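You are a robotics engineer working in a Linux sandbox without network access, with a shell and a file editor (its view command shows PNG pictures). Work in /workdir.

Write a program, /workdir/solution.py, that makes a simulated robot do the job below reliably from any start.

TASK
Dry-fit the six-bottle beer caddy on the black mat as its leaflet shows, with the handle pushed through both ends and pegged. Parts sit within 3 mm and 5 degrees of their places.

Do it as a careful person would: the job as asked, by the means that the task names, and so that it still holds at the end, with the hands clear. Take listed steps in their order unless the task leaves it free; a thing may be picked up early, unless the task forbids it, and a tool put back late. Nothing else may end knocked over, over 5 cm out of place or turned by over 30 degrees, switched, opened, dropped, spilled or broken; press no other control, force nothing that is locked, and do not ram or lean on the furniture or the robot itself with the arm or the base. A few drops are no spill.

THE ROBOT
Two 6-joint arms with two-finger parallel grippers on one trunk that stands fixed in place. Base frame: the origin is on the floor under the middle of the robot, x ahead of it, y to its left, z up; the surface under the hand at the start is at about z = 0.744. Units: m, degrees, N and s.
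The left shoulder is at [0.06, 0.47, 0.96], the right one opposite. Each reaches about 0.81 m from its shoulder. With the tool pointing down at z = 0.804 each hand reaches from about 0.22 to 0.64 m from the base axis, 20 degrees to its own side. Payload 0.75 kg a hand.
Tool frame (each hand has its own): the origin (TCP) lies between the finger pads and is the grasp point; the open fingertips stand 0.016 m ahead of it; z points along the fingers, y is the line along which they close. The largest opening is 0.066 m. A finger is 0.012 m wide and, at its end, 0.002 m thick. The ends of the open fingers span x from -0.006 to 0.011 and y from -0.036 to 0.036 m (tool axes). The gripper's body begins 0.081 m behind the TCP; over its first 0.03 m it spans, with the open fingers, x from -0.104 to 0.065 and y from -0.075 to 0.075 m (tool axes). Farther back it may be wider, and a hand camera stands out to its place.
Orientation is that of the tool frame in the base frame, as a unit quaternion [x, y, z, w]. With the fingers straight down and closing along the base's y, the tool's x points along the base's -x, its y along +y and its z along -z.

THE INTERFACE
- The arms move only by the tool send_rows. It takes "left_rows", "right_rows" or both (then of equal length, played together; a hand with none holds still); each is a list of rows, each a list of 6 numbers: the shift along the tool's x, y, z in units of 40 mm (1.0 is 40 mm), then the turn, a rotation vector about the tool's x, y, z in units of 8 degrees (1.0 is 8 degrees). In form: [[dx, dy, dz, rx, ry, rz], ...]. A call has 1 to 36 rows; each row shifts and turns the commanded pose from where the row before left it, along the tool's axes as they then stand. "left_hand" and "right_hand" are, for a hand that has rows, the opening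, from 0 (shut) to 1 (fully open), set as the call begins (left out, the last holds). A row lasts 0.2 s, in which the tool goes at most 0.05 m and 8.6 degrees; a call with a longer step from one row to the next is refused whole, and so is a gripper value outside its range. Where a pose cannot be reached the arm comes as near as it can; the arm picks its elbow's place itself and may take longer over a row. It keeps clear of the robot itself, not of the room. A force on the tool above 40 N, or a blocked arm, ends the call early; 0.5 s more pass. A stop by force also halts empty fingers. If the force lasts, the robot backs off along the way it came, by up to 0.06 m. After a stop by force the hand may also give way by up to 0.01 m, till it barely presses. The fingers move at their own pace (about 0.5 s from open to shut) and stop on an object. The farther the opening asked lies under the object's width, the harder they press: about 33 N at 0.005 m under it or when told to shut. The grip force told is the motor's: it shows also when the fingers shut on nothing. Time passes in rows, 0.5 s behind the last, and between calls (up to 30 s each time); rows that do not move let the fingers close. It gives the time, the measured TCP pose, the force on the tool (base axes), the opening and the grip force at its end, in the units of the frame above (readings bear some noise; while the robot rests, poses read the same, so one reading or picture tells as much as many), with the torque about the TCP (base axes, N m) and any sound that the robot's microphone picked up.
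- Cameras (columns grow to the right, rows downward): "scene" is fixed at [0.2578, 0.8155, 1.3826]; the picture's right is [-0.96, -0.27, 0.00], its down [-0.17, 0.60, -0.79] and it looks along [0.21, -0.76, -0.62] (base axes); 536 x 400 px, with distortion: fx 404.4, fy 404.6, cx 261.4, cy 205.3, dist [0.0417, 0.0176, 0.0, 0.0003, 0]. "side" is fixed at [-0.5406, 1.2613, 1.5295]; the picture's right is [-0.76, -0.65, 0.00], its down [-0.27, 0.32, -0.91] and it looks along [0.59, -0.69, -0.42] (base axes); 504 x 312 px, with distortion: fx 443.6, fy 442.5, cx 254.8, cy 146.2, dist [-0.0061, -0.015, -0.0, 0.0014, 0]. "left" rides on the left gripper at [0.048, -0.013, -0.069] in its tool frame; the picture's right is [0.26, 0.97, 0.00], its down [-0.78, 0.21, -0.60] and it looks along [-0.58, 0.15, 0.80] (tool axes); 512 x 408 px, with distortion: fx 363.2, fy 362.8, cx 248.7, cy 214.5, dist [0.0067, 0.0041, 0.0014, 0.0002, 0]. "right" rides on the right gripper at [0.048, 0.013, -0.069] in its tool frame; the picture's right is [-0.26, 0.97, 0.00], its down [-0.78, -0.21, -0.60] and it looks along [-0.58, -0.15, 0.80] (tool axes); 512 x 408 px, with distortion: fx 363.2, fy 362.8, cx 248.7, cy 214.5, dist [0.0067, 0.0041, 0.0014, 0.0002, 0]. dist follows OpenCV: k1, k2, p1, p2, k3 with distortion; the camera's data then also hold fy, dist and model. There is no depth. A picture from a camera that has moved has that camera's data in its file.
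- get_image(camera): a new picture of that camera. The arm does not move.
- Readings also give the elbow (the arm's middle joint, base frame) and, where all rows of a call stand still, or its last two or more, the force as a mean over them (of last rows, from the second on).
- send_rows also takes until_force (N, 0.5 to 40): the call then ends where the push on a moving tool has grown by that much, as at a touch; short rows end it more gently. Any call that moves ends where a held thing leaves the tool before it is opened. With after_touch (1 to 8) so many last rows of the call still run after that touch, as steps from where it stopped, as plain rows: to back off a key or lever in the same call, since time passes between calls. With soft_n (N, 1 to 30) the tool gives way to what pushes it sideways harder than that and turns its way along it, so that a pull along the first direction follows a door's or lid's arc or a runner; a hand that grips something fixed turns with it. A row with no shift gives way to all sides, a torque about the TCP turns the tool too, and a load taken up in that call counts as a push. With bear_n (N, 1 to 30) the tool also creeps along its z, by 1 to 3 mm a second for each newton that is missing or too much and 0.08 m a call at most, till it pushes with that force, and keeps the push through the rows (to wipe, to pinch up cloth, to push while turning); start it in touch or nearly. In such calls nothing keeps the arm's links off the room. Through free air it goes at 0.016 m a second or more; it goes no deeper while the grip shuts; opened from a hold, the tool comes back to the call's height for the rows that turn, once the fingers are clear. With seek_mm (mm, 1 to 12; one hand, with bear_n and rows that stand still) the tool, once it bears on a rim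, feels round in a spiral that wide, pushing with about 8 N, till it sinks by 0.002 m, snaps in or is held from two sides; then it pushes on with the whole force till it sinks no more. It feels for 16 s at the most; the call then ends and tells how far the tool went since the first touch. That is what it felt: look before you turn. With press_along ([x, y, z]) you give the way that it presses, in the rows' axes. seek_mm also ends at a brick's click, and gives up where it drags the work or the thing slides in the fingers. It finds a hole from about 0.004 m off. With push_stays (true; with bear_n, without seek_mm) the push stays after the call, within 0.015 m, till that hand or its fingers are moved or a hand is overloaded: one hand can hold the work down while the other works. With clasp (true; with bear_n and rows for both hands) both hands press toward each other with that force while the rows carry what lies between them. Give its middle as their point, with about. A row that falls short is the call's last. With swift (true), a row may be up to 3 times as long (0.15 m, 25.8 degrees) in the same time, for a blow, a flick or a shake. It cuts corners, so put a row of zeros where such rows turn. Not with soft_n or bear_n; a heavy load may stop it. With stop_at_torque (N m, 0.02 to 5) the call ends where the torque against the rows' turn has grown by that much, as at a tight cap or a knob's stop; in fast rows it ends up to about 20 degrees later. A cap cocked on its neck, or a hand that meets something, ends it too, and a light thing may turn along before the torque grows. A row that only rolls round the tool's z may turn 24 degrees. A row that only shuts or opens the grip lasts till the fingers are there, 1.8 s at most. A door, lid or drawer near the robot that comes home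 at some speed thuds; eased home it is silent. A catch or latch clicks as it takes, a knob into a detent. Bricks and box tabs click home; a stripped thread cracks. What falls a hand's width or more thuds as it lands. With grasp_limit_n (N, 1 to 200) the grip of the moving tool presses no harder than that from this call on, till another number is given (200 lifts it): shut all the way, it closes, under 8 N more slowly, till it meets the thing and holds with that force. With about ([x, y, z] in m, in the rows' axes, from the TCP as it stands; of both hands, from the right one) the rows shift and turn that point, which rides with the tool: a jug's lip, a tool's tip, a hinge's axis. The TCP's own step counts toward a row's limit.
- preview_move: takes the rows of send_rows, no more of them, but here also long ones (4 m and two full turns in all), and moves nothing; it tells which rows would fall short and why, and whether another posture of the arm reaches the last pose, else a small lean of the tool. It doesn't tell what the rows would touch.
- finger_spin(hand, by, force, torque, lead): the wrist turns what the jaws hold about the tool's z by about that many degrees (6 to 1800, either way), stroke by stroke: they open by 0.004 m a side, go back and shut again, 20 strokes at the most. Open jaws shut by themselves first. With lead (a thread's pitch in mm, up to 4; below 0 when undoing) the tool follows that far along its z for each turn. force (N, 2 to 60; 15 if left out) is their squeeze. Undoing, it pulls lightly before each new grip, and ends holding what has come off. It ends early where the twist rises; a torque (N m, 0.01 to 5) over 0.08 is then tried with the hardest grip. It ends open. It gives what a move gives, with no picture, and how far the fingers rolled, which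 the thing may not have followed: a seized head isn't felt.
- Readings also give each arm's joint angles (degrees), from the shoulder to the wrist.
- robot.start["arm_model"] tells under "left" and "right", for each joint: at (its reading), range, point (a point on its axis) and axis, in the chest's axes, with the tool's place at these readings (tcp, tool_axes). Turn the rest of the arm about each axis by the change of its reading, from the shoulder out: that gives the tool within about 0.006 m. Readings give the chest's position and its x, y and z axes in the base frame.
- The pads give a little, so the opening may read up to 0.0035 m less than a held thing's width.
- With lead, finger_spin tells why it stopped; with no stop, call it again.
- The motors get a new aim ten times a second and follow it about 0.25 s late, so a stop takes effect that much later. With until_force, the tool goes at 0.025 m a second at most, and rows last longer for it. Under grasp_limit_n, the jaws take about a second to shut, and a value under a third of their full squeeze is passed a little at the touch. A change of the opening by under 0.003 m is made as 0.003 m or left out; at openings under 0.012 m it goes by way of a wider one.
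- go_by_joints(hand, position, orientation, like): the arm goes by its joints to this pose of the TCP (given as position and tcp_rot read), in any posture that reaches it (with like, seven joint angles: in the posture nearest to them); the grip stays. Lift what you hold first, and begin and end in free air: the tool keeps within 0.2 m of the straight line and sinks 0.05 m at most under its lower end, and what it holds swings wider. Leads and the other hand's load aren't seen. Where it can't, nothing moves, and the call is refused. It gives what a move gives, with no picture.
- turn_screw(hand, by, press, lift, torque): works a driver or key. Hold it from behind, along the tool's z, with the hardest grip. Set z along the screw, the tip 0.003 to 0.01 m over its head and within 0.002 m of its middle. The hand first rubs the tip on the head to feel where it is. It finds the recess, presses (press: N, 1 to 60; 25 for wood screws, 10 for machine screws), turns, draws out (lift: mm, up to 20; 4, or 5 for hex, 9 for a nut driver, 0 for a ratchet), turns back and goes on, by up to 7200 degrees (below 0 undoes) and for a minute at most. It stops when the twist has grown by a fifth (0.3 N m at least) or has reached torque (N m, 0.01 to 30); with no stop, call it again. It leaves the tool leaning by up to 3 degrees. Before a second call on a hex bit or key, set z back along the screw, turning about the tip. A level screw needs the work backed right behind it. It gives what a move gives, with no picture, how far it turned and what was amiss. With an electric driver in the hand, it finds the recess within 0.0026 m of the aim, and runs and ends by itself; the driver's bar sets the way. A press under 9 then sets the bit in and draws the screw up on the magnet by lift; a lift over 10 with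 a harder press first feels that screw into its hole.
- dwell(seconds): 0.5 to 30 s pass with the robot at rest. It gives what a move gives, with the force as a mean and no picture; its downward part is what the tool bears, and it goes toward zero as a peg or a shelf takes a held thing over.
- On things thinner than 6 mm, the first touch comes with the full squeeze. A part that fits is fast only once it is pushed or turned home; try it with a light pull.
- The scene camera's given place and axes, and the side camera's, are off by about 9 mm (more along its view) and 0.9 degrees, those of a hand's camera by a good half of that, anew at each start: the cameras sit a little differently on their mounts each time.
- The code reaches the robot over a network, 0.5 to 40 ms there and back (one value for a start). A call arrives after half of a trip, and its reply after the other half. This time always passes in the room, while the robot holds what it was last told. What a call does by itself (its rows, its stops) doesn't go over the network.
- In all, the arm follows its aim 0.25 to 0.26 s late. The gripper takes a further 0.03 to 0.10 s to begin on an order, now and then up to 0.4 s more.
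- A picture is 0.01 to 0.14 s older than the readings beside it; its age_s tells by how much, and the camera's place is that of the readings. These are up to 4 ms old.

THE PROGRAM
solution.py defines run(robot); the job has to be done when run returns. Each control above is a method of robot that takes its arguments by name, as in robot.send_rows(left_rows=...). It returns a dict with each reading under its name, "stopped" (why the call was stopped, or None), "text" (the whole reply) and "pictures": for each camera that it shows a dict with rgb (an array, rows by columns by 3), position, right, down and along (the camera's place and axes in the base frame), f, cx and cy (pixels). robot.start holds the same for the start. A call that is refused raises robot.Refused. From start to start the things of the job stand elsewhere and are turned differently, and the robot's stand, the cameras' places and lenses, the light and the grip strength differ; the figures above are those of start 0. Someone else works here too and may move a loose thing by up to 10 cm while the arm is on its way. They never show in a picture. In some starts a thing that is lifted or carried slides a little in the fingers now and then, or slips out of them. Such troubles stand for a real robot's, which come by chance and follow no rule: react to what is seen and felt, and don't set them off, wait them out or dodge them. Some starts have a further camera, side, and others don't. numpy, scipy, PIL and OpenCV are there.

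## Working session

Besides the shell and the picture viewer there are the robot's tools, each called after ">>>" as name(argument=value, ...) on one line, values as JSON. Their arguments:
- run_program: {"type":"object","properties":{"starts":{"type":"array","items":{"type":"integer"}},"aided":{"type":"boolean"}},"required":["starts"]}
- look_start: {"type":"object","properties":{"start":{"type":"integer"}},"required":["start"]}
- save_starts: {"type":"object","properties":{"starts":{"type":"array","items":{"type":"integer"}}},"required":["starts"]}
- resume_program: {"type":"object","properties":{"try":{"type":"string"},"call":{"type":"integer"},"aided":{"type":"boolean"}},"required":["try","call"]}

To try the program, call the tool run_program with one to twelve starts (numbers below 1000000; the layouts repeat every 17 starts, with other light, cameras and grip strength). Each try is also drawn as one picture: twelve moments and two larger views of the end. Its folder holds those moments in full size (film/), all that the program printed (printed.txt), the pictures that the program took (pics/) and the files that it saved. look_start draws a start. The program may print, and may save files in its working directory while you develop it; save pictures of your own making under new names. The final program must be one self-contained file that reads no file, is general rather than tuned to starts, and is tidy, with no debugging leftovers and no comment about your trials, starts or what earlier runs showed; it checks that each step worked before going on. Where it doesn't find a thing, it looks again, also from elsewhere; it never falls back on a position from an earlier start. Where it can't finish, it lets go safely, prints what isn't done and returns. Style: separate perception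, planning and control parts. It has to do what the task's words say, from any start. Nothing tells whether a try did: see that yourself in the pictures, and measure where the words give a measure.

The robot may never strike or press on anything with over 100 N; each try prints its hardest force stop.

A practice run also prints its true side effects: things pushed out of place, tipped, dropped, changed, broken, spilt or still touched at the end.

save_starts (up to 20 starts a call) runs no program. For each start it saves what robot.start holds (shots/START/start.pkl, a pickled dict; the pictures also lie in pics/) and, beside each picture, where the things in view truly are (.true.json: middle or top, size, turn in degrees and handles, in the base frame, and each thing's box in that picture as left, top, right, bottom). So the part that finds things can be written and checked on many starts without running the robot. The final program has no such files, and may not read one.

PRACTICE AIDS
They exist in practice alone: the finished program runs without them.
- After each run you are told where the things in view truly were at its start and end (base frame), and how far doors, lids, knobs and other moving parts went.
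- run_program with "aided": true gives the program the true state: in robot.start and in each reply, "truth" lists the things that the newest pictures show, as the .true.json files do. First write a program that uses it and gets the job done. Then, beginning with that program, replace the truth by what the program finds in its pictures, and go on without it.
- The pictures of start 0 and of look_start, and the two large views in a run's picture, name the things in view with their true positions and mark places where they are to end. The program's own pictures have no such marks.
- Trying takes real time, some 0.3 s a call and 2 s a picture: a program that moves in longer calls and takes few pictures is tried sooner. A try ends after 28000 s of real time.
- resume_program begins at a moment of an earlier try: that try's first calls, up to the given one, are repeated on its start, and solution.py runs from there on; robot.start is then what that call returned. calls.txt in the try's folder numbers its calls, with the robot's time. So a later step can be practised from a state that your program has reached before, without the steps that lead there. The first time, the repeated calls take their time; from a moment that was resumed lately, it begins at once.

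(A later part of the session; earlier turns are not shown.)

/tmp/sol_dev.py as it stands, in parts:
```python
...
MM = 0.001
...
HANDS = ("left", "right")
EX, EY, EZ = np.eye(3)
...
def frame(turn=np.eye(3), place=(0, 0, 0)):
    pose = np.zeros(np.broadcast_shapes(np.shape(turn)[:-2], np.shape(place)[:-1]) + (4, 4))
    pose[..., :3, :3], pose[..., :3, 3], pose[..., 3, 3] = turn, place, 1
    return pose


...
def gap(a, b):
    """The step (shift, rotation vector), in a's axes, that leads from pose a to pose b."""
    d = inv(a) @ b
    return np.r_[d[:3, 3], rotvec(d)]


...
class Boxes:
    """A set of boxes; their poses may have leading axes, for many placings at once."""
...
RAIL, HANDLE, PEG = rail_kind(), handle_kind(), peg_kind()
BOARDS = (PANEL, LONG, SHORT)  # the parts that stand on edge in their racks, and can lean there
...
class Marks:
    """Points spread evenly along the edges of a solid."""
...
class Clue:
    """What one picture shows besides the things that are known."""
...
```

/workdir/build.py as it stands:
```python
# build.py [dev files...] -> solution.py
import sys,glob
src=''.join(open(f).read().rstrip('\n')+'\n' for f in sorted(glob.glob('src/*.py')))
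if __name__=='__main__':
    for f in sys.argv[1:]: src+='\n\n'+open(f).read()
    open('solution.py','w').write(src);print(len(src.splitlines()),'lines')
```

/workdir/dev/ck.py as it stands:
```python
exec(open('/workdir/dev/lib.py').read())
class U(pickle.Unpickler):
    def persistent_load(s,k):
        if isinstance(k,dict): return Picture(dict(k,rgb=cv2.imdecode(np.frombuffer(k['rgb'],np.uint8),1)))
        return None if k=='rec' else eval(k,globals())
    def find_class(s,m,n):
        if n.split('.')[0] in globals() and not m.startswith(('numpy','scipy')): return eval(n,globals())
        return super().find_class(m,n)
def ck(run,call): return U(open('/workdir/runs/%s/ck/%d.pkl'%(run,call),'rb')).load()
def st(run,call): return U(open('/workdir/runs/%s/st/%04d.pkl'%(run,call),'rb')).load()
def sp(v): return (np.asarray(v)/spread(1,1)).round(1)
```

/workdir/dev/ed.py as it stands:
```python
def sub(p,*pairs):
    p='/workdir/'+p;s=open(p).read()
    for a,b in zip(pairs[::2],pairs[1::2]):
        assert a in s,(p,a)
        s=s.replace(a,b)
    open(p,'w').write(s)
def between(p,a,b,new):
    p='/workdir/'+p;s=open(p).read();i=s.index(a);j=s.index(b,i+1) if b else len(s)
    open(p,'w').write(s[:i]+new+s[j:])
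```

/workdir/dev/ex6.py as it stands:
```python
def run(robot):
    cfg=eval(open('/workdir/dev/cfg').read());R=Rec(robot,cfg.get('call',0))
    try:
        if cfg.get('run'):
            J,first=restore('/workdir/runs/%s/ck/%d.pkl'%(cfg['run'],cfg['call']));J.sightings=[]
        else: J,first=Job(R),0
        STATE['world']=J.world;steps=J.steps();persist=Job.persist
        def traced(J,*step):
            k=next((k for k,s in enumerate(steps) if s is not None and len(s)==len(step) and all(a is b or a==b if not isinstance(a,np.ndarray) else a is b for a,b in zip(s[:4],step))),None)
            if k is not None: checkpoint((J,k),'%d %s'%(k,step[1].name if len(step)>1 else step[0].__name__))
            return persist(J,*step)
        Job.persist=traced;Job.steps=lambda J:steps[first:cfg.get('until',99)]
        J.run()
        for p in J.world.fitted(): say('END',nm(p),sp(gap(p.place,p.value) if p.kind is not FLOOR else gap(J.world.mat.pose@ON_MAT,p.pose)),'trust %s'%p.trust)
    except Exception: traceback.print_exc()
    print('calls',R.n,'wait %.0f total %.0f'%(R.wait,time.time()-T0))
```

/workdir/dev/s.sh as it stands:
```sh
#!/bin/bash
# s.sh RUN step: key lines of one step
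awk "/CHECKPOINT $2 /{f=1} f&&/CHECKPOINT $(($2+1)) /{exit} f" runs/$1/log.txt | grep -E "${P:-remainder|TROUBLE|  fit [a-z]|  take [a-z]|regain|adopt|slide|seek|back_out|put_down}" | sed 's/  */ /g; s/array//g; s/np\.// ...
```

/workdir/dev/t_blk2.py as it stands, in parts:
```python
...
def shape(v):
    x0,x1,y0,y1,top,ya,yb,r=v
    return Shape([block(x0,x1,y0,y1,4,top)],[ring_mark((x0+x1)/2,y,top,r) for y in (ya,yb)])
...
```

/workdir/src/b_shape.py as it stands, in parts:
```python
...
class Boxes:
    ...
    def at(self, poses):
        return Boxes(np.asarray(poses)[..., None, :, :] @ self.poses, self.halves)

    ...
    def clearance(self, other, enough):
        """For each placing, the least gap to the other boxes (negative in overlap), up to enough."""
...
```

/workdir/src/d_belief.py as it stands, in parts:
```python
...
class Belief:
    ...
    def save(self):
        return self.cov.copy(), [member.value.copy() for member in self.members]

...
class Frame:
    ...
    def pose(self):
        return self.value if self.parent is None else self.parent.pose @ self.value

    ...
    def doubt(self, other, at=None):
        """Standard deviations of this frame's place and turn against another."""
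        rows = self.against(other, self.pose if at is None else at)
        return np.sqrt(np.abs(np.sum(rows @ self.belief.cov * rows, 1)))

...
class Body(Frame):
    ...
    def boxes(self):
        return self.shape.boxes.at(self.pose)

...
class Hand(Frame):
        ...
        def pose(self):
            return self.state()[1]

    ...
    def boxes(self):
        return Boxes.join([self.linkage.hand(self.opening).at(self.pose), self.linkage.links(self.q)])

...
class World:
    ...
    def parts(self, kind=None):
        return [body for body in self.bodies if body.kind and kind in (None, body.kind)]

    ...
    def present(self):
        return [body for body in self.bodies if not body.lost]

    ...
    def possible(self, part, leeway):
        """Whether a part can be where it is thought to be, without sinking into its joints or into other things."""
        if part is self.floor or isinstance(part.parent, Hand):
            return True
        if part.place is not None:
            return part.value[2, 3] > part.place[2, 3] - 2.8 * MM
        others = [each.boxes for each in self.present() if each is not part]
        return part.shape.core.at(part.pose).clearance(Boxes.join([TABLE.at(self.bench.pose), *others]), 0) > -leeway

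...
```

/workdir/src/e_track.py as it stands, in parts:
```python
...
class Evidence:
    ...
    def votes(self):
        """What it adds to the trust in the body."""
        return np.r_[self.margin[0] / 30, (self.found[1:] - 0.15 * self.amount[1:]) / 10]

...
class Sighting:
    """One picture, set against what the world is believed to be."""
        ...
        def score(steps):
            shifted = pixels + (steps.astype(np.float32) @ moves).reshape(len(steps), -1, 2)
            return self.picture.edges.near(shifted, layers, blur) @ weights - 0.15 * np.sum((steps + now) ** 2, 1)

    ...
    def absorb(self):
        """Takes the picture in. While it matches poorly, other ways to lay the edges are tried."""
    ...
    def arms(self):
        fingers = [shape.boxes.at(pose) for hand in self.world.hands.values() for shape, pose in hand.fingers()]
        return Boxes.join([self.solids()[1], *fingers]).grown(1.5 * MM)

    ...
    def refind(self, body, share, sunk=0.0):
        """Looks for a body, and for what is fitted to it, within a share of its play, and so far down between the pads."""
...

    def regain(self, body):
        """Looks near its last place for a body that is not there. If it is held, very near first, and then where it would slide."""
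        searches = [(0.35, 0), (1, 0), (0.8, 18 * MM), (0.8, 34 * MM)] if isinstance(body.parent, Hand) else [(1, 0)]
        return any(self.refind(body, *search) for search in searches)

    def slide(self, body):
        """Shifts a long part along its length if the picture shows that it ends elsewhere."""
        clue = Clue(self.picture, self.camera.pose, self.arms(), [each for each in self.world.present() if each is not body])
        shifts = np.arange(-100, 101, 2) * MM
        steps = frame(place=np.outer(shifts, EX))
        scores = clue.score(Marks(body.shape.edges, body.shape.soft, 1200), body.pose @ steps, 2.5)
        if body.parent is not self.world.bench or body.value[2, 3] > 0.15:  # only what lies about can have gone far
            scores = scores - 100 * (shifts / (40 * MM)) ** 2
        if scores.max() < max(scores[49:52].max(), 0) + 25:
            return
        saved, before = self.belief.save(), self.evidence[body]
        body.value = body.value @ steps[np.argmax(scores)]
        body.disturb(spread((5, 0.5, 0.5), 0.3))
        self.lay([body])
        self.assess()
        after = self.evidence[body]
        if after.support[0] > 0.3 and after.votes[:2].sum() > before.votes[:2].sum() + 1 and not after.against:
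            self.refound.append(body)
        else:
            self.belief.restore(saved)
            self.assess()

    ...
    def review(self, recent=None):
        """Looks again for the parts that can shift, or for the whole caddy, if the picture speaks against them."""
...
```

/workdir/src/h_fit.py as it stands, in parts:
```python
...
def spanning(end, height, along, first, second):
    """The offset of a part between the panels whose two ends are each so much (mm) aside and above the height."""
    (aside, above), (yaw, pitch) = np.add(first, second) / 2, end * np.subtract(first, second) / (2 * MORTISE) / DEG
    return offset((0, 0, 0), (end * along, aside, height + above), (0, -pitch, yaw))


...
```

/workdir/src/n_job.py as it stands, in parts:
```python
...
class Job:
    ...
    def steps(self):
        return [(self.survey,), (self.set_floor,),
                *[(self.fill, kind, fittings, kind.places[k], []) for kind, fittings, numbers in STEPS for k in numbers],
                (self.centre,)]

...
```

View /workdir/v/a.jpg

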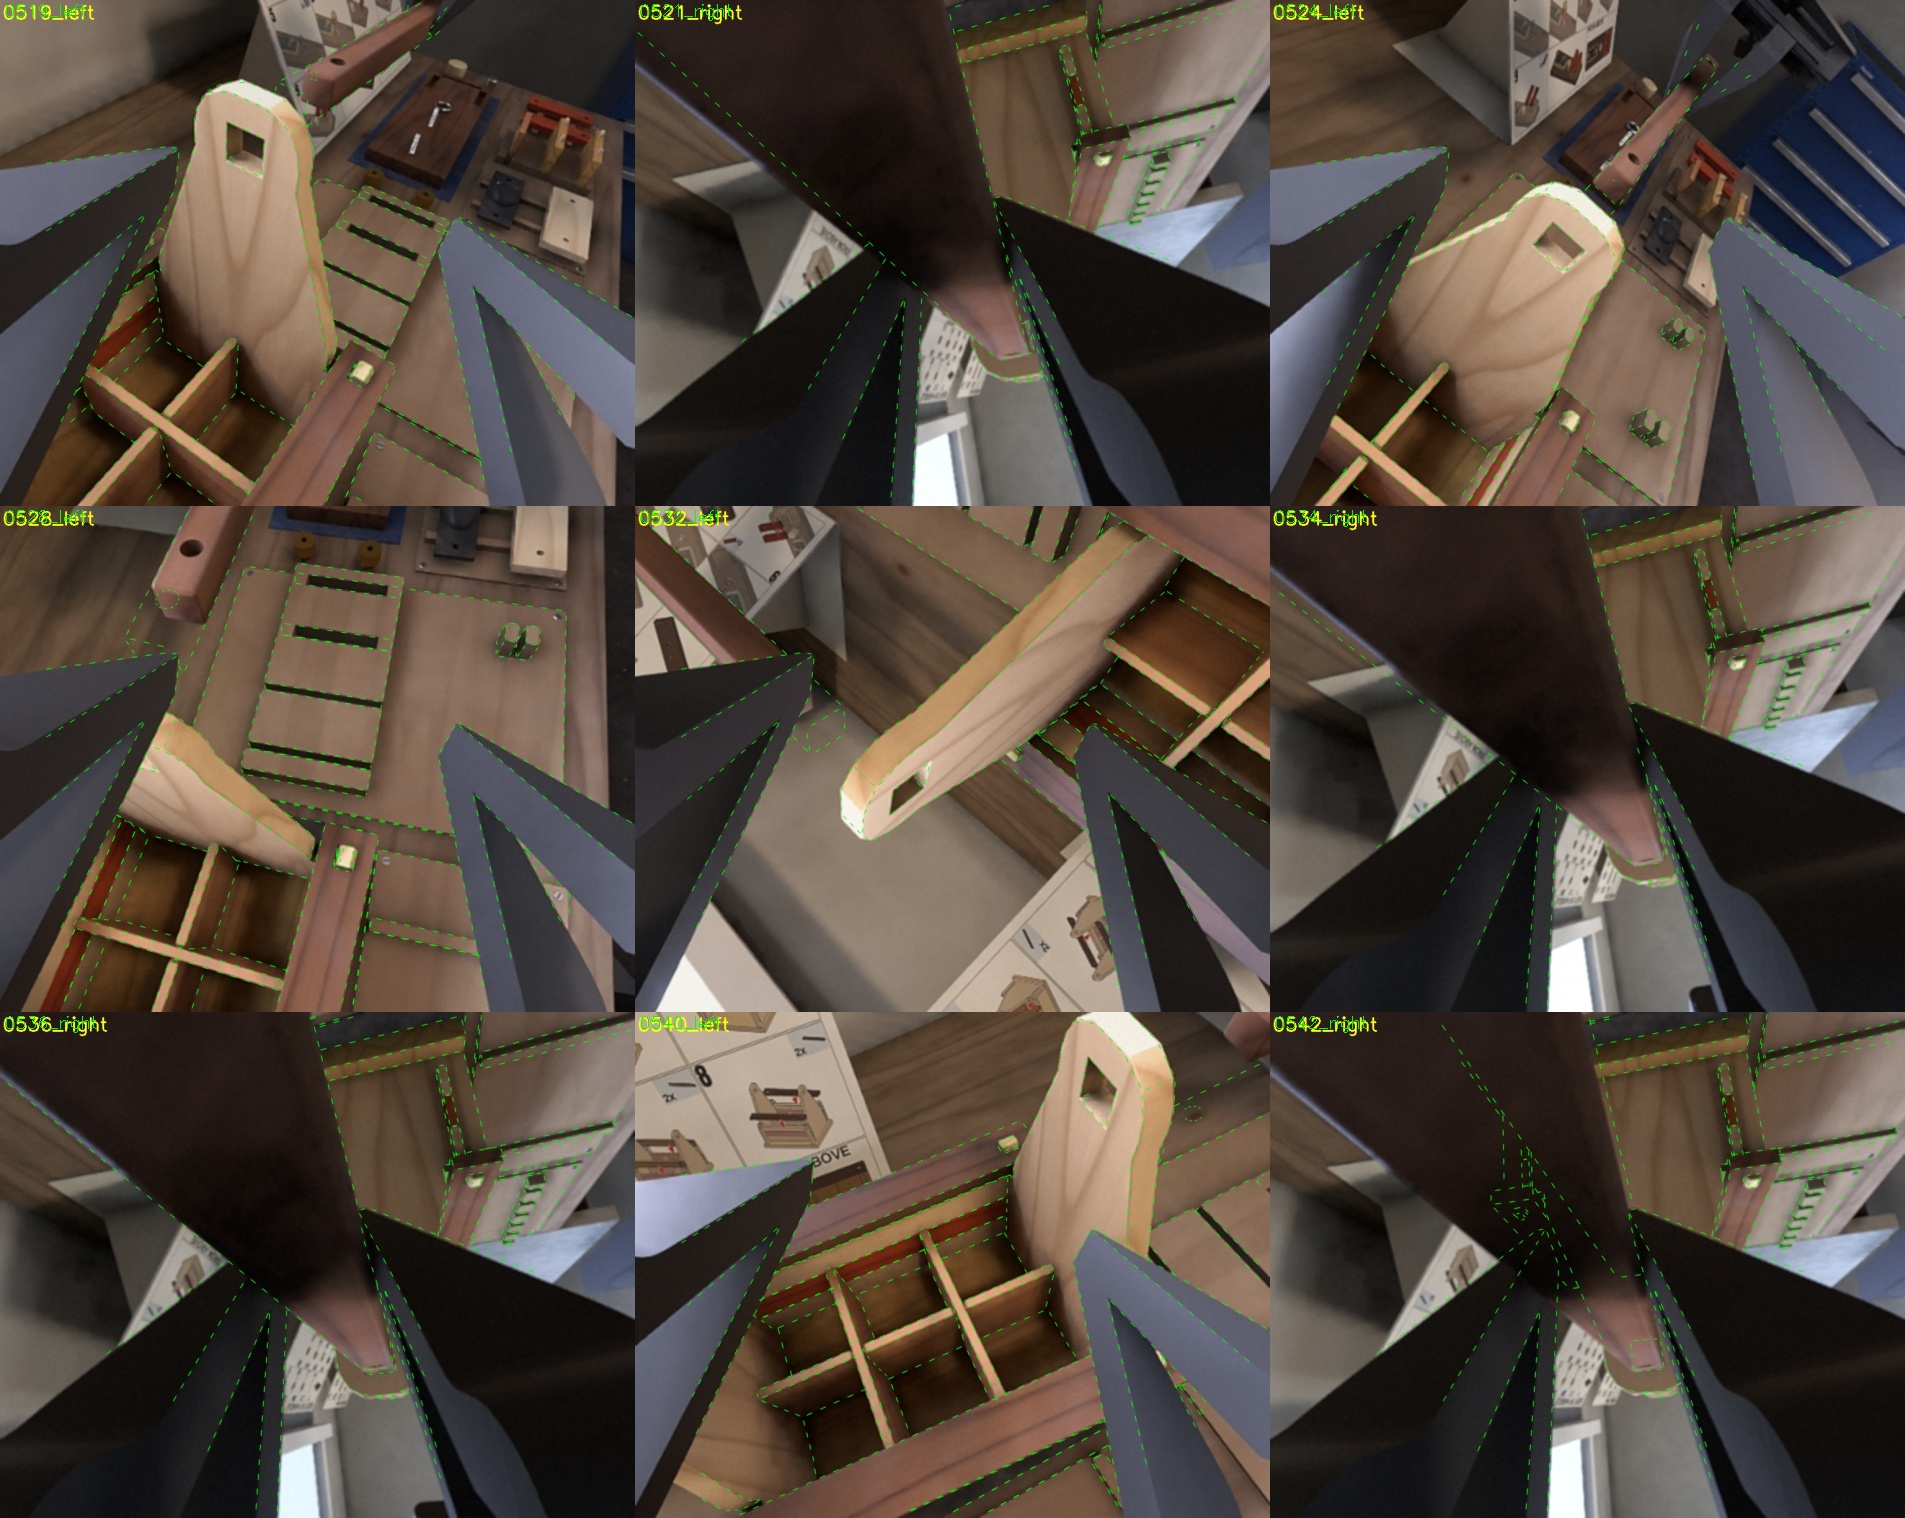

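```bash
cd /workdir; cat > dev/t_h3.py <<'E'
exec(open('/workdir/dev/ck.py').read())
R=sys.argv[1];a,b=map(int,sys.argv[2:4])
for f in sorted(glob.glob('/workdir/runs/%s/st/*.pkl'%R)):
    n=int(os.path.basename(f)[:4])
    if not a<=n<=b: continue
    w,name,pic,recent=st(R,n);h=w.parts(HANDLE)[0];p0=h.pose
    s=Sighting(w,name,pic);s.absorb();e=s.evidence[h]
    if e.amount[0]<20: continue
    clue=Clue(s.picture,s.camera.pose,s.arms(),[x for x in w.present() if x is not h]);sh=np.arange(-100,101,2)*MM
    sc=clue.score(Marks(h.shape.edges,h.shape.soft,1200),h.pose@frame(place=np.outer(sh,EX)),2.5)
    p1=h.pose;s.review(recent);e2=s.evidence[h]
    print(n,name,(p0[:3,3]/MM).round(1),'absorb',sp(gap(p0,p1))[:3],'review',sp(gap(p1,h.pose))[:3],'amt',e.amount[:2].round(),'votes',e2.votes[:2].round(1),'best %d %.0f vs %.0f'%(sh[sc.argmax()]/MM,sc.max(),sc[49:52].max()),'doubt',(h.doubt(h.parent)[0]/MM).round(1),h.trust.round(1))
E
python3 dev/t_h3.py 063_start211 0 545 | tail -32; sed -n 1,60p src/e_track.py
```

```text
463 left [280.8 -24.2 759.1] absorb [-0.  0.  0.] review [0. 0. 0.] amt [24.  0.] votes [0.4 0. ] best -2 6 vs 6 doubt 0.2 [3. 3.]
465 left [280.8 -24.2 759.2] absorb [-0. -0.  0.] review [0. 0. 0.] amt [24.  0.] votes [0.3 0. ] best 40 4 vs 4 doubt 0.2 [3. 3.]
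468 left [280.8 -24.2 759.2] absorb [ 0. -0. -0.] review [0. 0. 0.] amt [24.  0.] votes [0.4 0. ] best 96 5 vs 5 doubt 0.2 [3. 3.]
470 left [280.8 -24.2 759.2] absorb [-0. -0.  0.] review [0. 0. 0.] amt [24.  0.] votes [0.4 0. ] best 32 5 vs 5 doubt 0.2 [3. 3.]
473 left [281.  -24.2 759.2] absorb [-0.  0. -0.] review [0. 0. 0.] amt [24.  0.] votes [0.4 0. ] best 22 5 vs 5 doubt 0.2 [3. 3.]
475 left [280.9 -24.2 759.2] absorb [-0. -0. -0.] review [0. 0. 0.] amt [24.  0.] votes [0.4 0. ] best -42 4 vs 3 doubt 0.2 [3. 3.]
478 left [280.9 -24.2 759.1] absorb [-0. -0. -0.] review [0. 0. 0.] amt [24.  0.] votes [0.4 0. ] best 94 4 vs 2 doubt 0.2 [3. 3.]
481 right [280.9 -24.2 759.1] absorb [ 0.  0. -0.] review [0. 0. 0.] amt [238.   1.] votes [1.6 0.1] best 0 102 vs 102 doubt 0.2 [3. 3.]
483 right [280.9 -24.2 759.1] absorb [-0.1  0.   0. ] review [0. 0. 0.] amt [76.  0.] votes [0.9 0. ] best -38 13 vs 11 doubt 0.2 [3. 3.]
499 left [280.9 -24.3 759.1] absorb [-0.  -0.1 -0.1] review [0. 0. 0.] amt [320.   0.] votes [2.9 0. ] best 30 74 vs 73 doubt 0.2 [3. 3.]
504 left [281.  -24.3 759. ] absorb [-0. -0. -0.] review [0. 0. 0.] amt [336.   0.] votes [3. 0.] best 32 78 vs 77 doubt 0.2 [3. 3.]
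506 left [281.  -24.3 759. ] absorb [-0. -0. -0.] review [0. 0. 0.] amt [336.   0.] votes [2.8 0. ] best 28 80 vs 79 doubt 0.2 [3. 3.]
509 left [281.  -24.3 759. ] absorb [ 0. -0. -0.] review [0. 0. 0.] amt [334.   0.] votes [2.5 0. ] best 12 87 vs 86 doubt 0.2 [3. 3.]
511 right [281.  -24.3 759. ] absorb [ 0. -0.  0.] review [-0.7 -0.8 -0.6] amt [317.   1.] votes [1.5 0. ] best 6 46 vs 45 doubt 29.3 [0.5 0.5]
513 right [281.9 -25.  758.5] absorb [21.7 -0.  -0.6] review [0. 0. 0.] amt [532.  26.] votes [ 5.1 -0.4] best -6 212 vs 195 doubt 0.9 [3.  0.1]
519 left [ 535.5 -294.8  974.5] absorb [-0.9  0.6  0.4] review [0. 0. 0.] amt [232.   9.] votes [ 1.4 -0.1] best 24 52 vs 23 doubt 1.2 [ 1.4 -0.1]
520 left [ 536.2 -294.   974.9] absorb [ 0.6  0.3 -0.2] review [0. 0. 0.] amt [232.   9.] votes [ 1.1 -0.1] best 26 47 vs 21 doubt 1.2 [ 2.5 -0.2]
521 right [ 536.4 -294.5  974.7] absorb [-0.6 -0.1 -0.1] review [0. 0. 0.] amt [460.   0.] votes [-0.  0.] best -76 31 vs 9 doubt 0.6 [ 2.5 -0.2]
524 left [ 536.1 -293.8  975.1] absorb [-0.5 -1.3  0.9] review [0. 0. 0.] amt [236.   7.] votes [3.2 0.5] best 26 93 vs 64 doubt 1.9 [3.  0.3]
525 left [ 534.9 -293.2  976. ] absorb [ 0.   0.1 -0.4] review [0. 0. 0.] amt [239.   7.] votes [2.8 0. ] best 28 86 vs 56 doubt 1.7 [3.  0.3]
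526 right [ 534.9 -293.3  975.6] absorb [0.1 0.  0. ] review [0. 0. 0.] amt [417.   0.] votes [2.8 0. ] best -22 94 vs 91 doubt 1.7 [3.  0.3]
528 left [ 534.8 -293.2  976.2] absorb [ 0.6  1.3 -0.5] review [0. 0. 0.] amt [264.  43.] votes [ 2.5 -0.3] best 24 111 vs 59 doubt 1.2 [ 3. -0.]
529 left [ 536.  -293.8  975.7] absorb [-0.1  0.1  0.2] review [0. 0. 0.] amt [264.  43.] votes [ 2.3 -0.2] best 24 109 vs 54 doubt 0.9 [ 3.  -0.2]
530 right [ 536.1 -293.7  975.9] absorb [-1.8 -0.2  0.9] review [0. 0. 0.] amt [442.   0.] votes [5. 0.] best -12 128 vs 116 doubt 0.4 [ 3.  -0.2]
532 left [ 535.8 -291.7  977.2] absorb [ 2.  -0.   1.2] review [1.8 0.3 0. ] amt [296.  40.] votes [ 3.2 -0.2] best 42 69 vs 46 doubt 3.0 [0.5 0.5]
533 left [ 535.9 -295.5  978.4] absorb [-0.6  0.1 -0.1] review [0. 0. 0.] amt [296.  39.] votes [ 2.8 -1. ] best 50 67 vs 51 doubt 2.6 [ 3.  -0.5]
534 right [ 536.  -295.   978.3] absorb [-0.6 -0.5  0.2] review [0. 0. 0.] amt [433.   0.] votes [2.4 0. ] best -10 45 vs 39 doubt 1.1 [ 3.  -0.5]
536 right [ 533.2 -296.1  974. ] absorb [ 0.4  0.2 -0.8] review [0. 0. 0.] amt [436.   0.] votes [8.7 0. ] best -2 150 vs 150 doubt 3.1 [ 3.  -0.5]
540 left [ 532.6 -295.7  975.2] absorb [-0.   0.3 -0. ] review [  2.4   3.6 -39.6] amt [123.  37.] votes [ 1.3 -0. ] best 22 12 vs -15 doubt 2.1 [0.5 0.5]
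541 left [ 536.5 -297.8  935.6] absorb [-2.6 -0.6  0.6] review [0. 0. 0.] amt [160.  11.] votes [1.6 0.1] best 74 0 vs -13 doubt 1.6 [2.1 0.6]
542 right [ 536.  -295.2  935.9] absorb [ 0.  -0.1  0.1] review [0. 0. 0.] amt [300.   0.] votes [-2.8 -0. ] best 50 -50 vs -54 doubt 1.5 [-0.7  0.6]
544 left [ 535.4 -294.9  936.4] absorb [-0. -0.  0.] review [0. 0. 0.] amt [151.   1.] votes [-2.3 -0. ] best -32 -37 vs -41 doubt 3.4 [-1.   0.6]


# ---------------------------------------------------------------- perception: matching edges

class Evidence:
    """How much edge (pixels) of a body a picture should show, and which share of it is there beyond chance.

    Both are given for all edges, and then for those that tell the body's place along each of its axes."""

    def __init__(self, amount=np.zeros(4), found=np.zeros(4)):
        self.amount, self.found = amount, found
        self.support = found / np.maximum(amount, 1e-6)

    def __add__(self, other):
        return Evidence(self.amount + other.amount, self.found + other.found)

    @property
    def margin(self):
        return self.found - 0.25 * self.amount

    @property
    def votes(self):
        """What it adds to the trust in the body."""
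        return np.r_[self.margin[0] / 30, (self.found[1:] - 0.15 * self.amount[1:]) / 10]

    @property
    def against(self):
        return self.votes.min() < -0.4


class Sighting:
    """One picture, set against what the world is believed to be."""

    def __init__(self, world, name, picture):
        self.world, self.belief, self.picture, self.name = world, world.belief, picture, name
        self.camera = world.cameras[name]
        self.rng = np.random.default_rng(0)
        self.play = {body: self.belief.cov[body.slot, body.slot].copy() for body in world.bodies}
        self.evidence, self.refound = {}, []

    def solids(self):
        """What can be seen: (frame, shape, pose) of the bodies and the fingers, and the boxes of the arms."""
        solids = [(body, body.shape, body.pose) for body in self.world.present()]
        screens = [PEEPHOLE.at(body.pose) for body in self.world.present() if body.kind is PANEL]
        for hand in self.world.hands.values():
            solids += [(hand, shape, pose) for shape, pose in hand.fingers()]
            if hand is not self.camera.parent:
                screens.append(hand.boxes())
            else:
                screens += [roots.at(hand.pose @ shift(y=side * hand.opening / 2)) for side, roots in FINGER_ROOTS.items()]
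        return solids, Boxes.join(screens)

    def stretches(self, frames, firm=None, spacing=12, margin=3):
        """The visible edges of some frames, with how each error moves their pixels.

        Firm edges are those that the body's own play leaves in place; firm=None takes all."""
        lens, picture, eye = self.camera.lens, self.picture, self.camera.pose
        picture.set_lens(lens.value)
        solids, screens = self.solids()
        wanted = [k for k, solid in enumerate(solids) if solid[0] in frames]
```

```bash
cd /workdir; python3 - <<'E'
exec(open('dev/ed.py').read())
between('src/e_track.py','    def regain(self, body):','    def slide(self, body):',
'''    def regain(self, body):
        """Looks for a body that is not at its last place: very near first, and last where a held board would slide down to."""
        held = isinstance(body.parent, Hand)
        near = [(0.35 if held else 0.15, 0)] * (body.place is None)
        lower = [(0.8, 18 * MM), (0.8, 34 * MM)] * (held and body.kind in BOARDS)
        return any(self.refind(body, *search) for search in [*near, (1, 0), *lower])

''')
between('src/e_track.py','        if body.parent is not self.world.bench or body.value[2, 3] > 0.15:','        saved, before = self.belief.save(), self.evidence[body]',
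'''        lying = body.parent is self.world.bench and body.value[2, 3] < 0.15  # only what lies about can have gone far
        odds = 100 * (shifts / (40 * MM)) ** 2 * (not lying)
        best = np.argmax(scores - odds)
        if scores[best] - min(odds[best], 10) < max(scores[49:52].max(), 0) + 25:
            return
''')
sub('src/e_track.py','body.value = body.value @ steps[np.argmax(scores)]','body.value = body.value @ steps[best]')
sub('src/d_belief.py','''        if part is self.floor or isinstance(part.parent, Hand):
            return True
''','''        if part is self.floor:
            return True
        if isinstance(part.parent, Hand):
            return part.boxes.clearance(PADS.at(part.parent.pose), leeway) < leeway
''','''        """Whether a part can be where it is thought to be, without sinking into its joints or into other things."""''',
'''        """Whether a part can be where it is thought to be: between the pads, or not sunk into its joints or other things."""''')
E
grep -n "PAD\b" src/bb_robot.py; sed -n '/^FULL_OPEN/,/^class/p' src/bb_robot.py | head -40; grep -n "def clearance" -A14 src/b_shape.py; cat dev/ck.py
```

```text
7:PAD = np.array([3.5, 0, 11]) * MM  # the middle of the patch with which the fingers hold, in the tool's axes
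FULL_OPEN, EMPTY = 66 * MM, 1.2 * MM
FULL_SQUEEZE = 200
PAD = np.array([3.5, 0, 11]) * MM  # the middle of the patch with which the fingers hold, in the tool's axes
FINGER_ROOTS = {side: Boxes.spanning((-30, 28, *sorted([side * 4, side * 27]), -72, -36)) for side in (1, -1)}


def finger_shape(side):
    """One finger, with the inner edge of its tip at y = 0."""
    def flanks(z):
        return -1.3 - 0.38 * (16 - z), 8.55 + 0.185 * (16 - z)

    def faces(x, z):
        return side * 0.1085 * (16 - z), side * (1.15 + 0.438 * (16 - z) + 0.18 * (x - 3.2))

    def section(x0, x1, z):
        return [(x, faces(x, z)[k], z) for x, k in ((x0, 0), (x1, 0), (x1, 1), (x0, 1))]

    apex, root = -1.6, -36
    (a0, b0), (a1, b1), (a2, b2) = flanks(16), flanks(apex), flanks(root)
    levels = [16, 11, 5, -3, -17, root]
    slices = [(*flanks(z0), *sorted([faces(0, z1)[0], faces(flanks(z0)[1], z0)[1]]), z0, z1)
              for z1, z0 in zip(levels, levels[1:])]
    shape = Shape([Taper(section(a0, b0, 16), section(a1, b1, apex)),
                   Taper(section(a1, 2, apex), section(a2, a2 + 2 - a1, root)),
                   Taper(section(2, b1, apex), section(b2 + 2 - b1, b2, root))],
                  boxes=Boxes.join([Boxes.spanning(*slices), FINGER_ROOTS[side]]))
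    z = shape.edges[:, :2, 2]
    outer = (np.ptp(z, axis=1) > MM) | (z[:, 0] > 0.01)
    shape.edges, shape.soft = shape.edges[outer], shape.soft[outer]
    return shape


FINGERS = {side: finger_shape(side) for side in (1, -1)}


class Linkage:
127:    def clearance(self, other, enough):
128-        """For each placing, the least gap to the other boxes (negative in overlap), up to enough."""
129-        lead = np.broadcast_shapes(self.poses.shape[:-3], other.poses.shape[:-3])
130-        a, b = (np.broadcast_to(s.poses, lead + s.poses.shape[-3:]).reshape(-1, *s.poses.shape[-3:])
131-                for s in (self, other))
132-        a0, a1, b0, b1 = (np.broadcast_to(side, lead + side.shape[-2:]).reshape(-1, *side.shape[-2:])
133-                          for side in (*self.bounds(enough), *other.bounds()))
134-        out = np.full(len(a), float(enough))
135-        for first in range(0, len(a), 400):
136-            rows = slice(first, first + 400)
137-            n, j = np.nonzero(np.all((a0[rows].min(1)[:, None] < b1[rows]) & (a1[rows].max(1)[:, None] > b0[rows]), 2))
138-            n += first
139-            pair, i = np.nonzero(np.all((a0[n] < b1[n, j][:, None]) & (a1[n] > b0[n, j][:, None]), 2))
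140-            n, j = n[pair], j[pair]
141-            np.minimum.at(out, n, self.separation(a[n, i], self.halves[i], b[n, j], other.halves[j], enough))
exec(open('/workdir/dev/lib.py').read())
class U(pickle.Unpickler):
    def persistent_load(s,k):
        if isinstance(k,dict): return Picture(dict(k,rgb=cv2.imdecode(np.frombuffer(k['rgb'],np.uint8),1)))
        return None if k=='rec' else eval(k,globals())
    def find_class(s,m,n):
        if n.split('.')[0] in globals() and not m.startswith(('numpy','scipy')): return eval(n,globals())
        return super().find_class(m,n)
def ck(run,call): return U(open('/workdir/runs/%s/ck/%d.pkl'%(run,call),'rb')).load()
def st(run,call): return U(open('/workdir/runs/%s/st/%04d.pkl'%(run,call),'rb')).load()
def sp(v): return (np.asarray(v)/spread(1,1)).round(1)
```

```bash
cd /workdir; python3 - <<'E'
exec(open('dev/ed.py').read())
sub('src/bb_robot.py','''FINGER_ROOTS = {''','''PADS = Boxes.spanning((-2, 9, -2, 2, 0, 16))  # the room between those patches
FINGER_ROOTS = {''')
E
cat > dev/t_slide3.py <<'E'
exec(open('/workdir/dev/ck.py').read())
tot=0
for R in sys.argv[1:]:
  for f in sorted(glob.glob('/workdir/runs/%s/st/*.pkl'%R)):
    n=int(os.path.basename(f)[:4])
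    w,name,pic,h=st(R,n)
    if name not in HANDS or h is None or not h.may_slide or h.lost or (h.parent is w.bench and h.value[2,3]<0.15): continue
    s=Sighting(w,name,pic);s.absorb();tot+=1
    clue=Clue(s.picture,s.camera.pose,s.arms(),[x for x in w.present() if x is not h]);sh=np.arange(-100,101,2)*MM
    sc=clue.score(Marks(h.shape.edges,h.shape.soft,1200),h.pose@frame(place=np.outer(sh,EX)),2.5)
    odds=100*(sh/.04)**2;b=np.argmax(sc-odds);thr=max(sc[49:52].max(),0)+25
    if sc[b]-min(odds[b],10)>=thr:
        p=h.pose;v=s.evidence[h].votes[:2];s.slide(h)
        print(R,n,h.kind.name,'old' if sc[b]-odds[b]>=thr else 'NEW','shift %d %.0f vs %.0f'%(sh[b]/MM,sc[b],thr-25),'moved',sp(gap(p,h.pose))[0],v.round(1),s.evidence[h].votes[:2].round(1),flush=True)
print(tot)
E
(timeout 560 python3 dev/t_slide3.py 063_start211 063_start209 063_start207 063_start205 061_start195 > /tmp/a.txt 2>&1 &) ; timeout 560 python3 dev/t_slide3.py 063_start210 063_start208 063_start206 061_start199 061_start201 > /tmp/b.txt 2>&1; sleep 10; cat /tmp/a.txt /tmp/b.txt | sed 's/_start/ /' | tail -50
```

```text
063 211 528 handle NEW shift 24 111 vs 59 moved 23.0 [ 2.5 -0.3] [5.2 3. ]
063 211 529 handle NEW shift 24 109 vs 54 moved 23.2 [ 2.3 -0.2] [5.2 3. ]
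546
```

```bash
cd /workdir; cat /tmp/a.txt | tail -2; for r in 209 207 210; do echo == $r; W=130 dev/s.sh 063_start$r 15; done; echo; W=130 dev/s.sh 063_start209 16;  W=130 dev/s.sh 063_start210 18
```

```text
063_start211 528 handle NEW shift 24 111 vs 59 moved 23.0 [ 2.5 -0.3] [5.2 3. ]
063_start211 529 handle NEW shift 24 109 vs 54 moved 23.2 [ 2.3 -0.2] [5.2 3. ]
== 209
 557 815 remainder -> -0.7 of 8.4 astray 0.4 off [-0.7 -1.1 0.3 -0.6 -0. -0.3]
 559 818 remainder -> -0.4 of 6.0 astray 1.3 off [-0.4 -0.3 0.6 -0.6 0.2 -0.3]
 562 822 remainder -> 13.5 of 9.0 astray 1.2 off [13.5 1.4 -1.8 0.3 0.4 0.5]
 564 826 remainder -> 13.7 of 9.0 astray 2.0 off [13.7 2.5 -3. 0.4 0.5 1.3]
 582 866 line_up TROUBLE the handle or the caddy is not seen where it should be
 582 866 back_out 
 584 867 fit TROUBLE the handle or the caddy is not seen where it should be
 606 896 remainder -> -0.3 of 8.7 astray 0.6 off [-0.3 -1. -0.3 -0.5 -0.1 -0.4]
 608 898 remainder -> 1.0 of 6.0 astray 2.2 off [ 1. -0.6 0.4 0.1 0.1 0.6]
 611 902 remainder -> 6.5 of 9.0 astray 3.4 off [ 6.5 0.8 -0.9 0.4 -0.3 -0.8]
 616 908 remainder -> -0.8 of 9.0 astray 3.2 off [-0.8 1.7 -1.2 -0.3 -0.1 -0.4]
 620 914 remainder -> 8.6 of 5.0 astray 3.6 off [ 8.6 1.7 -1.2 0.1 -0.1 -0.6]
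 622 917 remainder -> 0.7 of 5.0 astray 4.0 off [ 0.7 2. -1.2 0.2 -0.3 -0.6]
 625 921 regain -> ('end_panel0', True)
 625 921 regain -> ('floor0', True)
 646 968 remainder -> 0.5 of 7.6 astray 1.7 off [ 0.5 1.3 -0.9 -0.6 -0.3 0.2]
 648 972 remainder -> 5.4 of 6.0 astray 1.8 off [ 5.4 0.7 -1.4 -0.1 0.3 -0.3]
 651 977 remainder -> 6.2 of 6.0 astray 1.4 off [ 6.2 -0.1 -0.5 -0. -0.2 -0.6]
 653 980 remainder -> 1.4 of 6.0 astray 2.2 off [ 1.4 -0.6 0.1 0.1 -0.3 -0.8]
 657 992 regain -> ('end_panel1', True)
 657 992 regain -> ('end_panel0', True)
 659 995 remainder -> 1.2 of 2.5 astray 3.4 off [ 1.2 1. 0.8 -0.7 1.2 -0.1]
 662 998 adopt -> ('handle0', True_, ([ 1.1, 1. , 0.5, -1.8, 0.5, 0.2]))
== 207
 643 798 send TROUBLE the handle slipped out of the right hand
 643 798 glide TROUBLE the handle slipped out of the right hand
 646 803 seek handle0
 648 806 seek -> (False, '[294. -19. 760.] x[0.04 1. 0.01] z[ 0.01 -0.01 1. ]')
 657 816 send TROUBLE the handle slipped out of the right hand
 657 816 travel TROUBLE the handle slipped out of the right hand
 657 816 fit TROUBLE the handle slipped out of the right hand
 659 819 seek handle0
 661 823 regain -> ('handle0', False)
 667 848 regain -> ('floor0', True)
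 667 849 seek -> (False, '[332. -67. 762.] x[ 0.34 -0.94 0. ] z[ 0.01 0. -1. ]')
 683 877 regain -> ('end_panel0', True)
 683 878 regain -> ('floor0', True)
 686 881 regain -> ('handle0', True)
 705 902 remainder -> 2.6 of 7.9 astray 3.6 off [ 2.6 2. -1.2 -0.1 -0.4 -0.3]
 707 905 remainder -> 4.7 of 6.0 astray 7.2 off [ 4.7 3. -1.6 0.7 -1. -1.1]
 710 911 remainder -> 4.9 of 9.0 astray 6.3 off [ 4.9 2.8 -1.8 0.2 -0.7 -0.9]
 714 919 remainder -> 0.8 of 9.0 astray 1.9 off [ 0.8 1.4 -1.4 -0.1 0. 0.1]
 718 926 remainder -> 1.8 of 5.0 astray 4.5 off [ 1.8 2.6 -1.9 -0.2 -0.2 -0.4]
 721 930 regain -> ('end_panel0', True)
 721 930 regain -> ('long_divider0', False)
 726 939 approach TROUBLE the handle is not where it was
 726 939 take TROUBLE the handle is not where it was
 730 945 regain -> ('long_divider0', False)
 750 985 remainder -> -1.1 of 7.7 astray 2.7 off [-1.1 -1.5 0.2 -0.2 -0.1 -0.9]
 752 988 remainder -> 3.0 of 6.0 astray 2.6 off [ 3. 0.3 -0.7 -0.2 1. 0.8]
 755 994 remainder -> 4.0 of 6.0 astray 1.6 off [ 4. -0.3 -0.4 -0.2 -0.2 -0.7]
 763 1014 remainder -> -0.4 of 2.5 astray 1.0 off [-0.4 0.1 0.3 -0.6 0.4 0.1]
 766 1017 adopt -> ('handle0', True_, ([-0.4, 0.5, 0. , 0.5, 0.2, 0. ]))
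== 210
 500 720 regain -> ('long_divider0', False)
 507 733 remainder -> 9.7 of 8.3 astray 2.4 off [ 9.7 2. -0.5 -0.1 -0.5 0.1]
 522 759 regain -> ('long_divider0', False)
 524 761 regain -> ('long_divider0', False)
 530 765 regain -> ('long_divider0', False)
 535 769 regain -> ('long_divider0', False)
 543 784 regain -> ('long_divider0', False)
 543 785 remainder -> 1.1 of 6.9 astray 1.9 off [ 1.1 0.3 -0.3 0.2 -0.6 -0.1]
 545 788 regain -> ('long_divider0', False)
 545 788 remainder -> 2.8 of 6.0 astray 1.9 off [ 2.8 0.2 -0.8 -0. -0.4 -0.1]
 548 793 remainder -> 5.0 of 9.0 astray 2.7 off [ 5. 1.6 -1.2 0.1 -0.5 0.2]
 552 800 regain -> ('long_divider0', True)
 552 801 remainder -> 2.0 of 9.0 astray 2.9 off [ 2. 1.6 -1.5 -0. -0.4 0. ]
 557 808 remainder -> -5.8 of 5.0 astray 2.7 off [-5.8 1. -2.1 -0.1 -0.2 -0.1]
 559 811 remainder -> -5.6 of 5.0 astray 2.8 off [-5.7 0.9 -1.9 -0.3 -0.2 -0.2]
 561 814 remainder -> -3.5 of 5.0 astray 2.8 off [-3.5 0.4 -2. -0.4 -0.3 -0.1]
 564 818 regain -> ('end_panel0', True)
 598 878 remainder -> 4.9 of 7.9 astray 1.4 off [ 4.9 0.1 -1.2 0.3 0.1 -0.3]
 600 882 remainder -> 5.9 of 6.0 astray 4.4 off [ 5.8 1.2 -1.8 -0.4 -0.8 -0.6]
 603 889 remainder -> 5.5 of 6.0 astray 2.6 off [ 5.5 0.8 -1.4 -0.5 -0.3 -0.4]
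 609 904 remainder -> 0.5 of 2.5 astray 1.6 off [ 0.5 0.7 0.2 -0.4 0.6 -0.1]
 612 907 adopt -> ('handle0', True_, ([ 0.3, 0.7, 0.8, -1.6, 0.3, 0. ]))

 662 998 adopt -> ('handle0', True_, ([ 1.1, 1. , 0.5, -1.8, 0.5, 0.2]))
 693 1178 take TROUBLE the fingers missed the peg
 693 1178 adopt -> ('handle0', True_, ([ 1.1, 1. , 0.5, -1.8, 0.5, 0.2]))
 695 1181 regain -> ('peg0', True)
 715 1227 regain -> ('end_panel0', True)
 715 1228 regain -> ('floor0', False)
 724 1242 remainder -> 1.3 of 5.0 astray 0.5 off [-0.4 -0.2 1.3 0.3 0.1 -0.3]
 727 1245 remainder -> 3.7 of 3.0 astray 1.0 off [ 0.8 -0.4 3.7 -0.4 0. -0.3]
 729 1248 remainder -> -2.3 of 3.0 astray 0.9 off [ 0.8 -0.1 -2.3 -0.5 0.1 -0.1]
 731 1251 remainder -> -1.9 of 4.0 astray 0.9 off [-0.3 1. -1.9 -0.2 -0.2 0.1]
 734 1255 adopt -> ('peg0', True_, ([-0.5, 0.6, -0.6, -0.9, 0.1, -0. ]))
 701 1074 regain -> ('peg1', True)
 713 1092 regain -> ('peg1', True)
 717 1102 remainder -> -0.4 of 2.5 astray 2.7 off [ 0.4 0.9 -0.4 -0.5 -0.4 -0.8]
```

```bash
cd /workdir; python3 build.py dev/trace.py dev/ex6.py
```

```text
3662 lines
```

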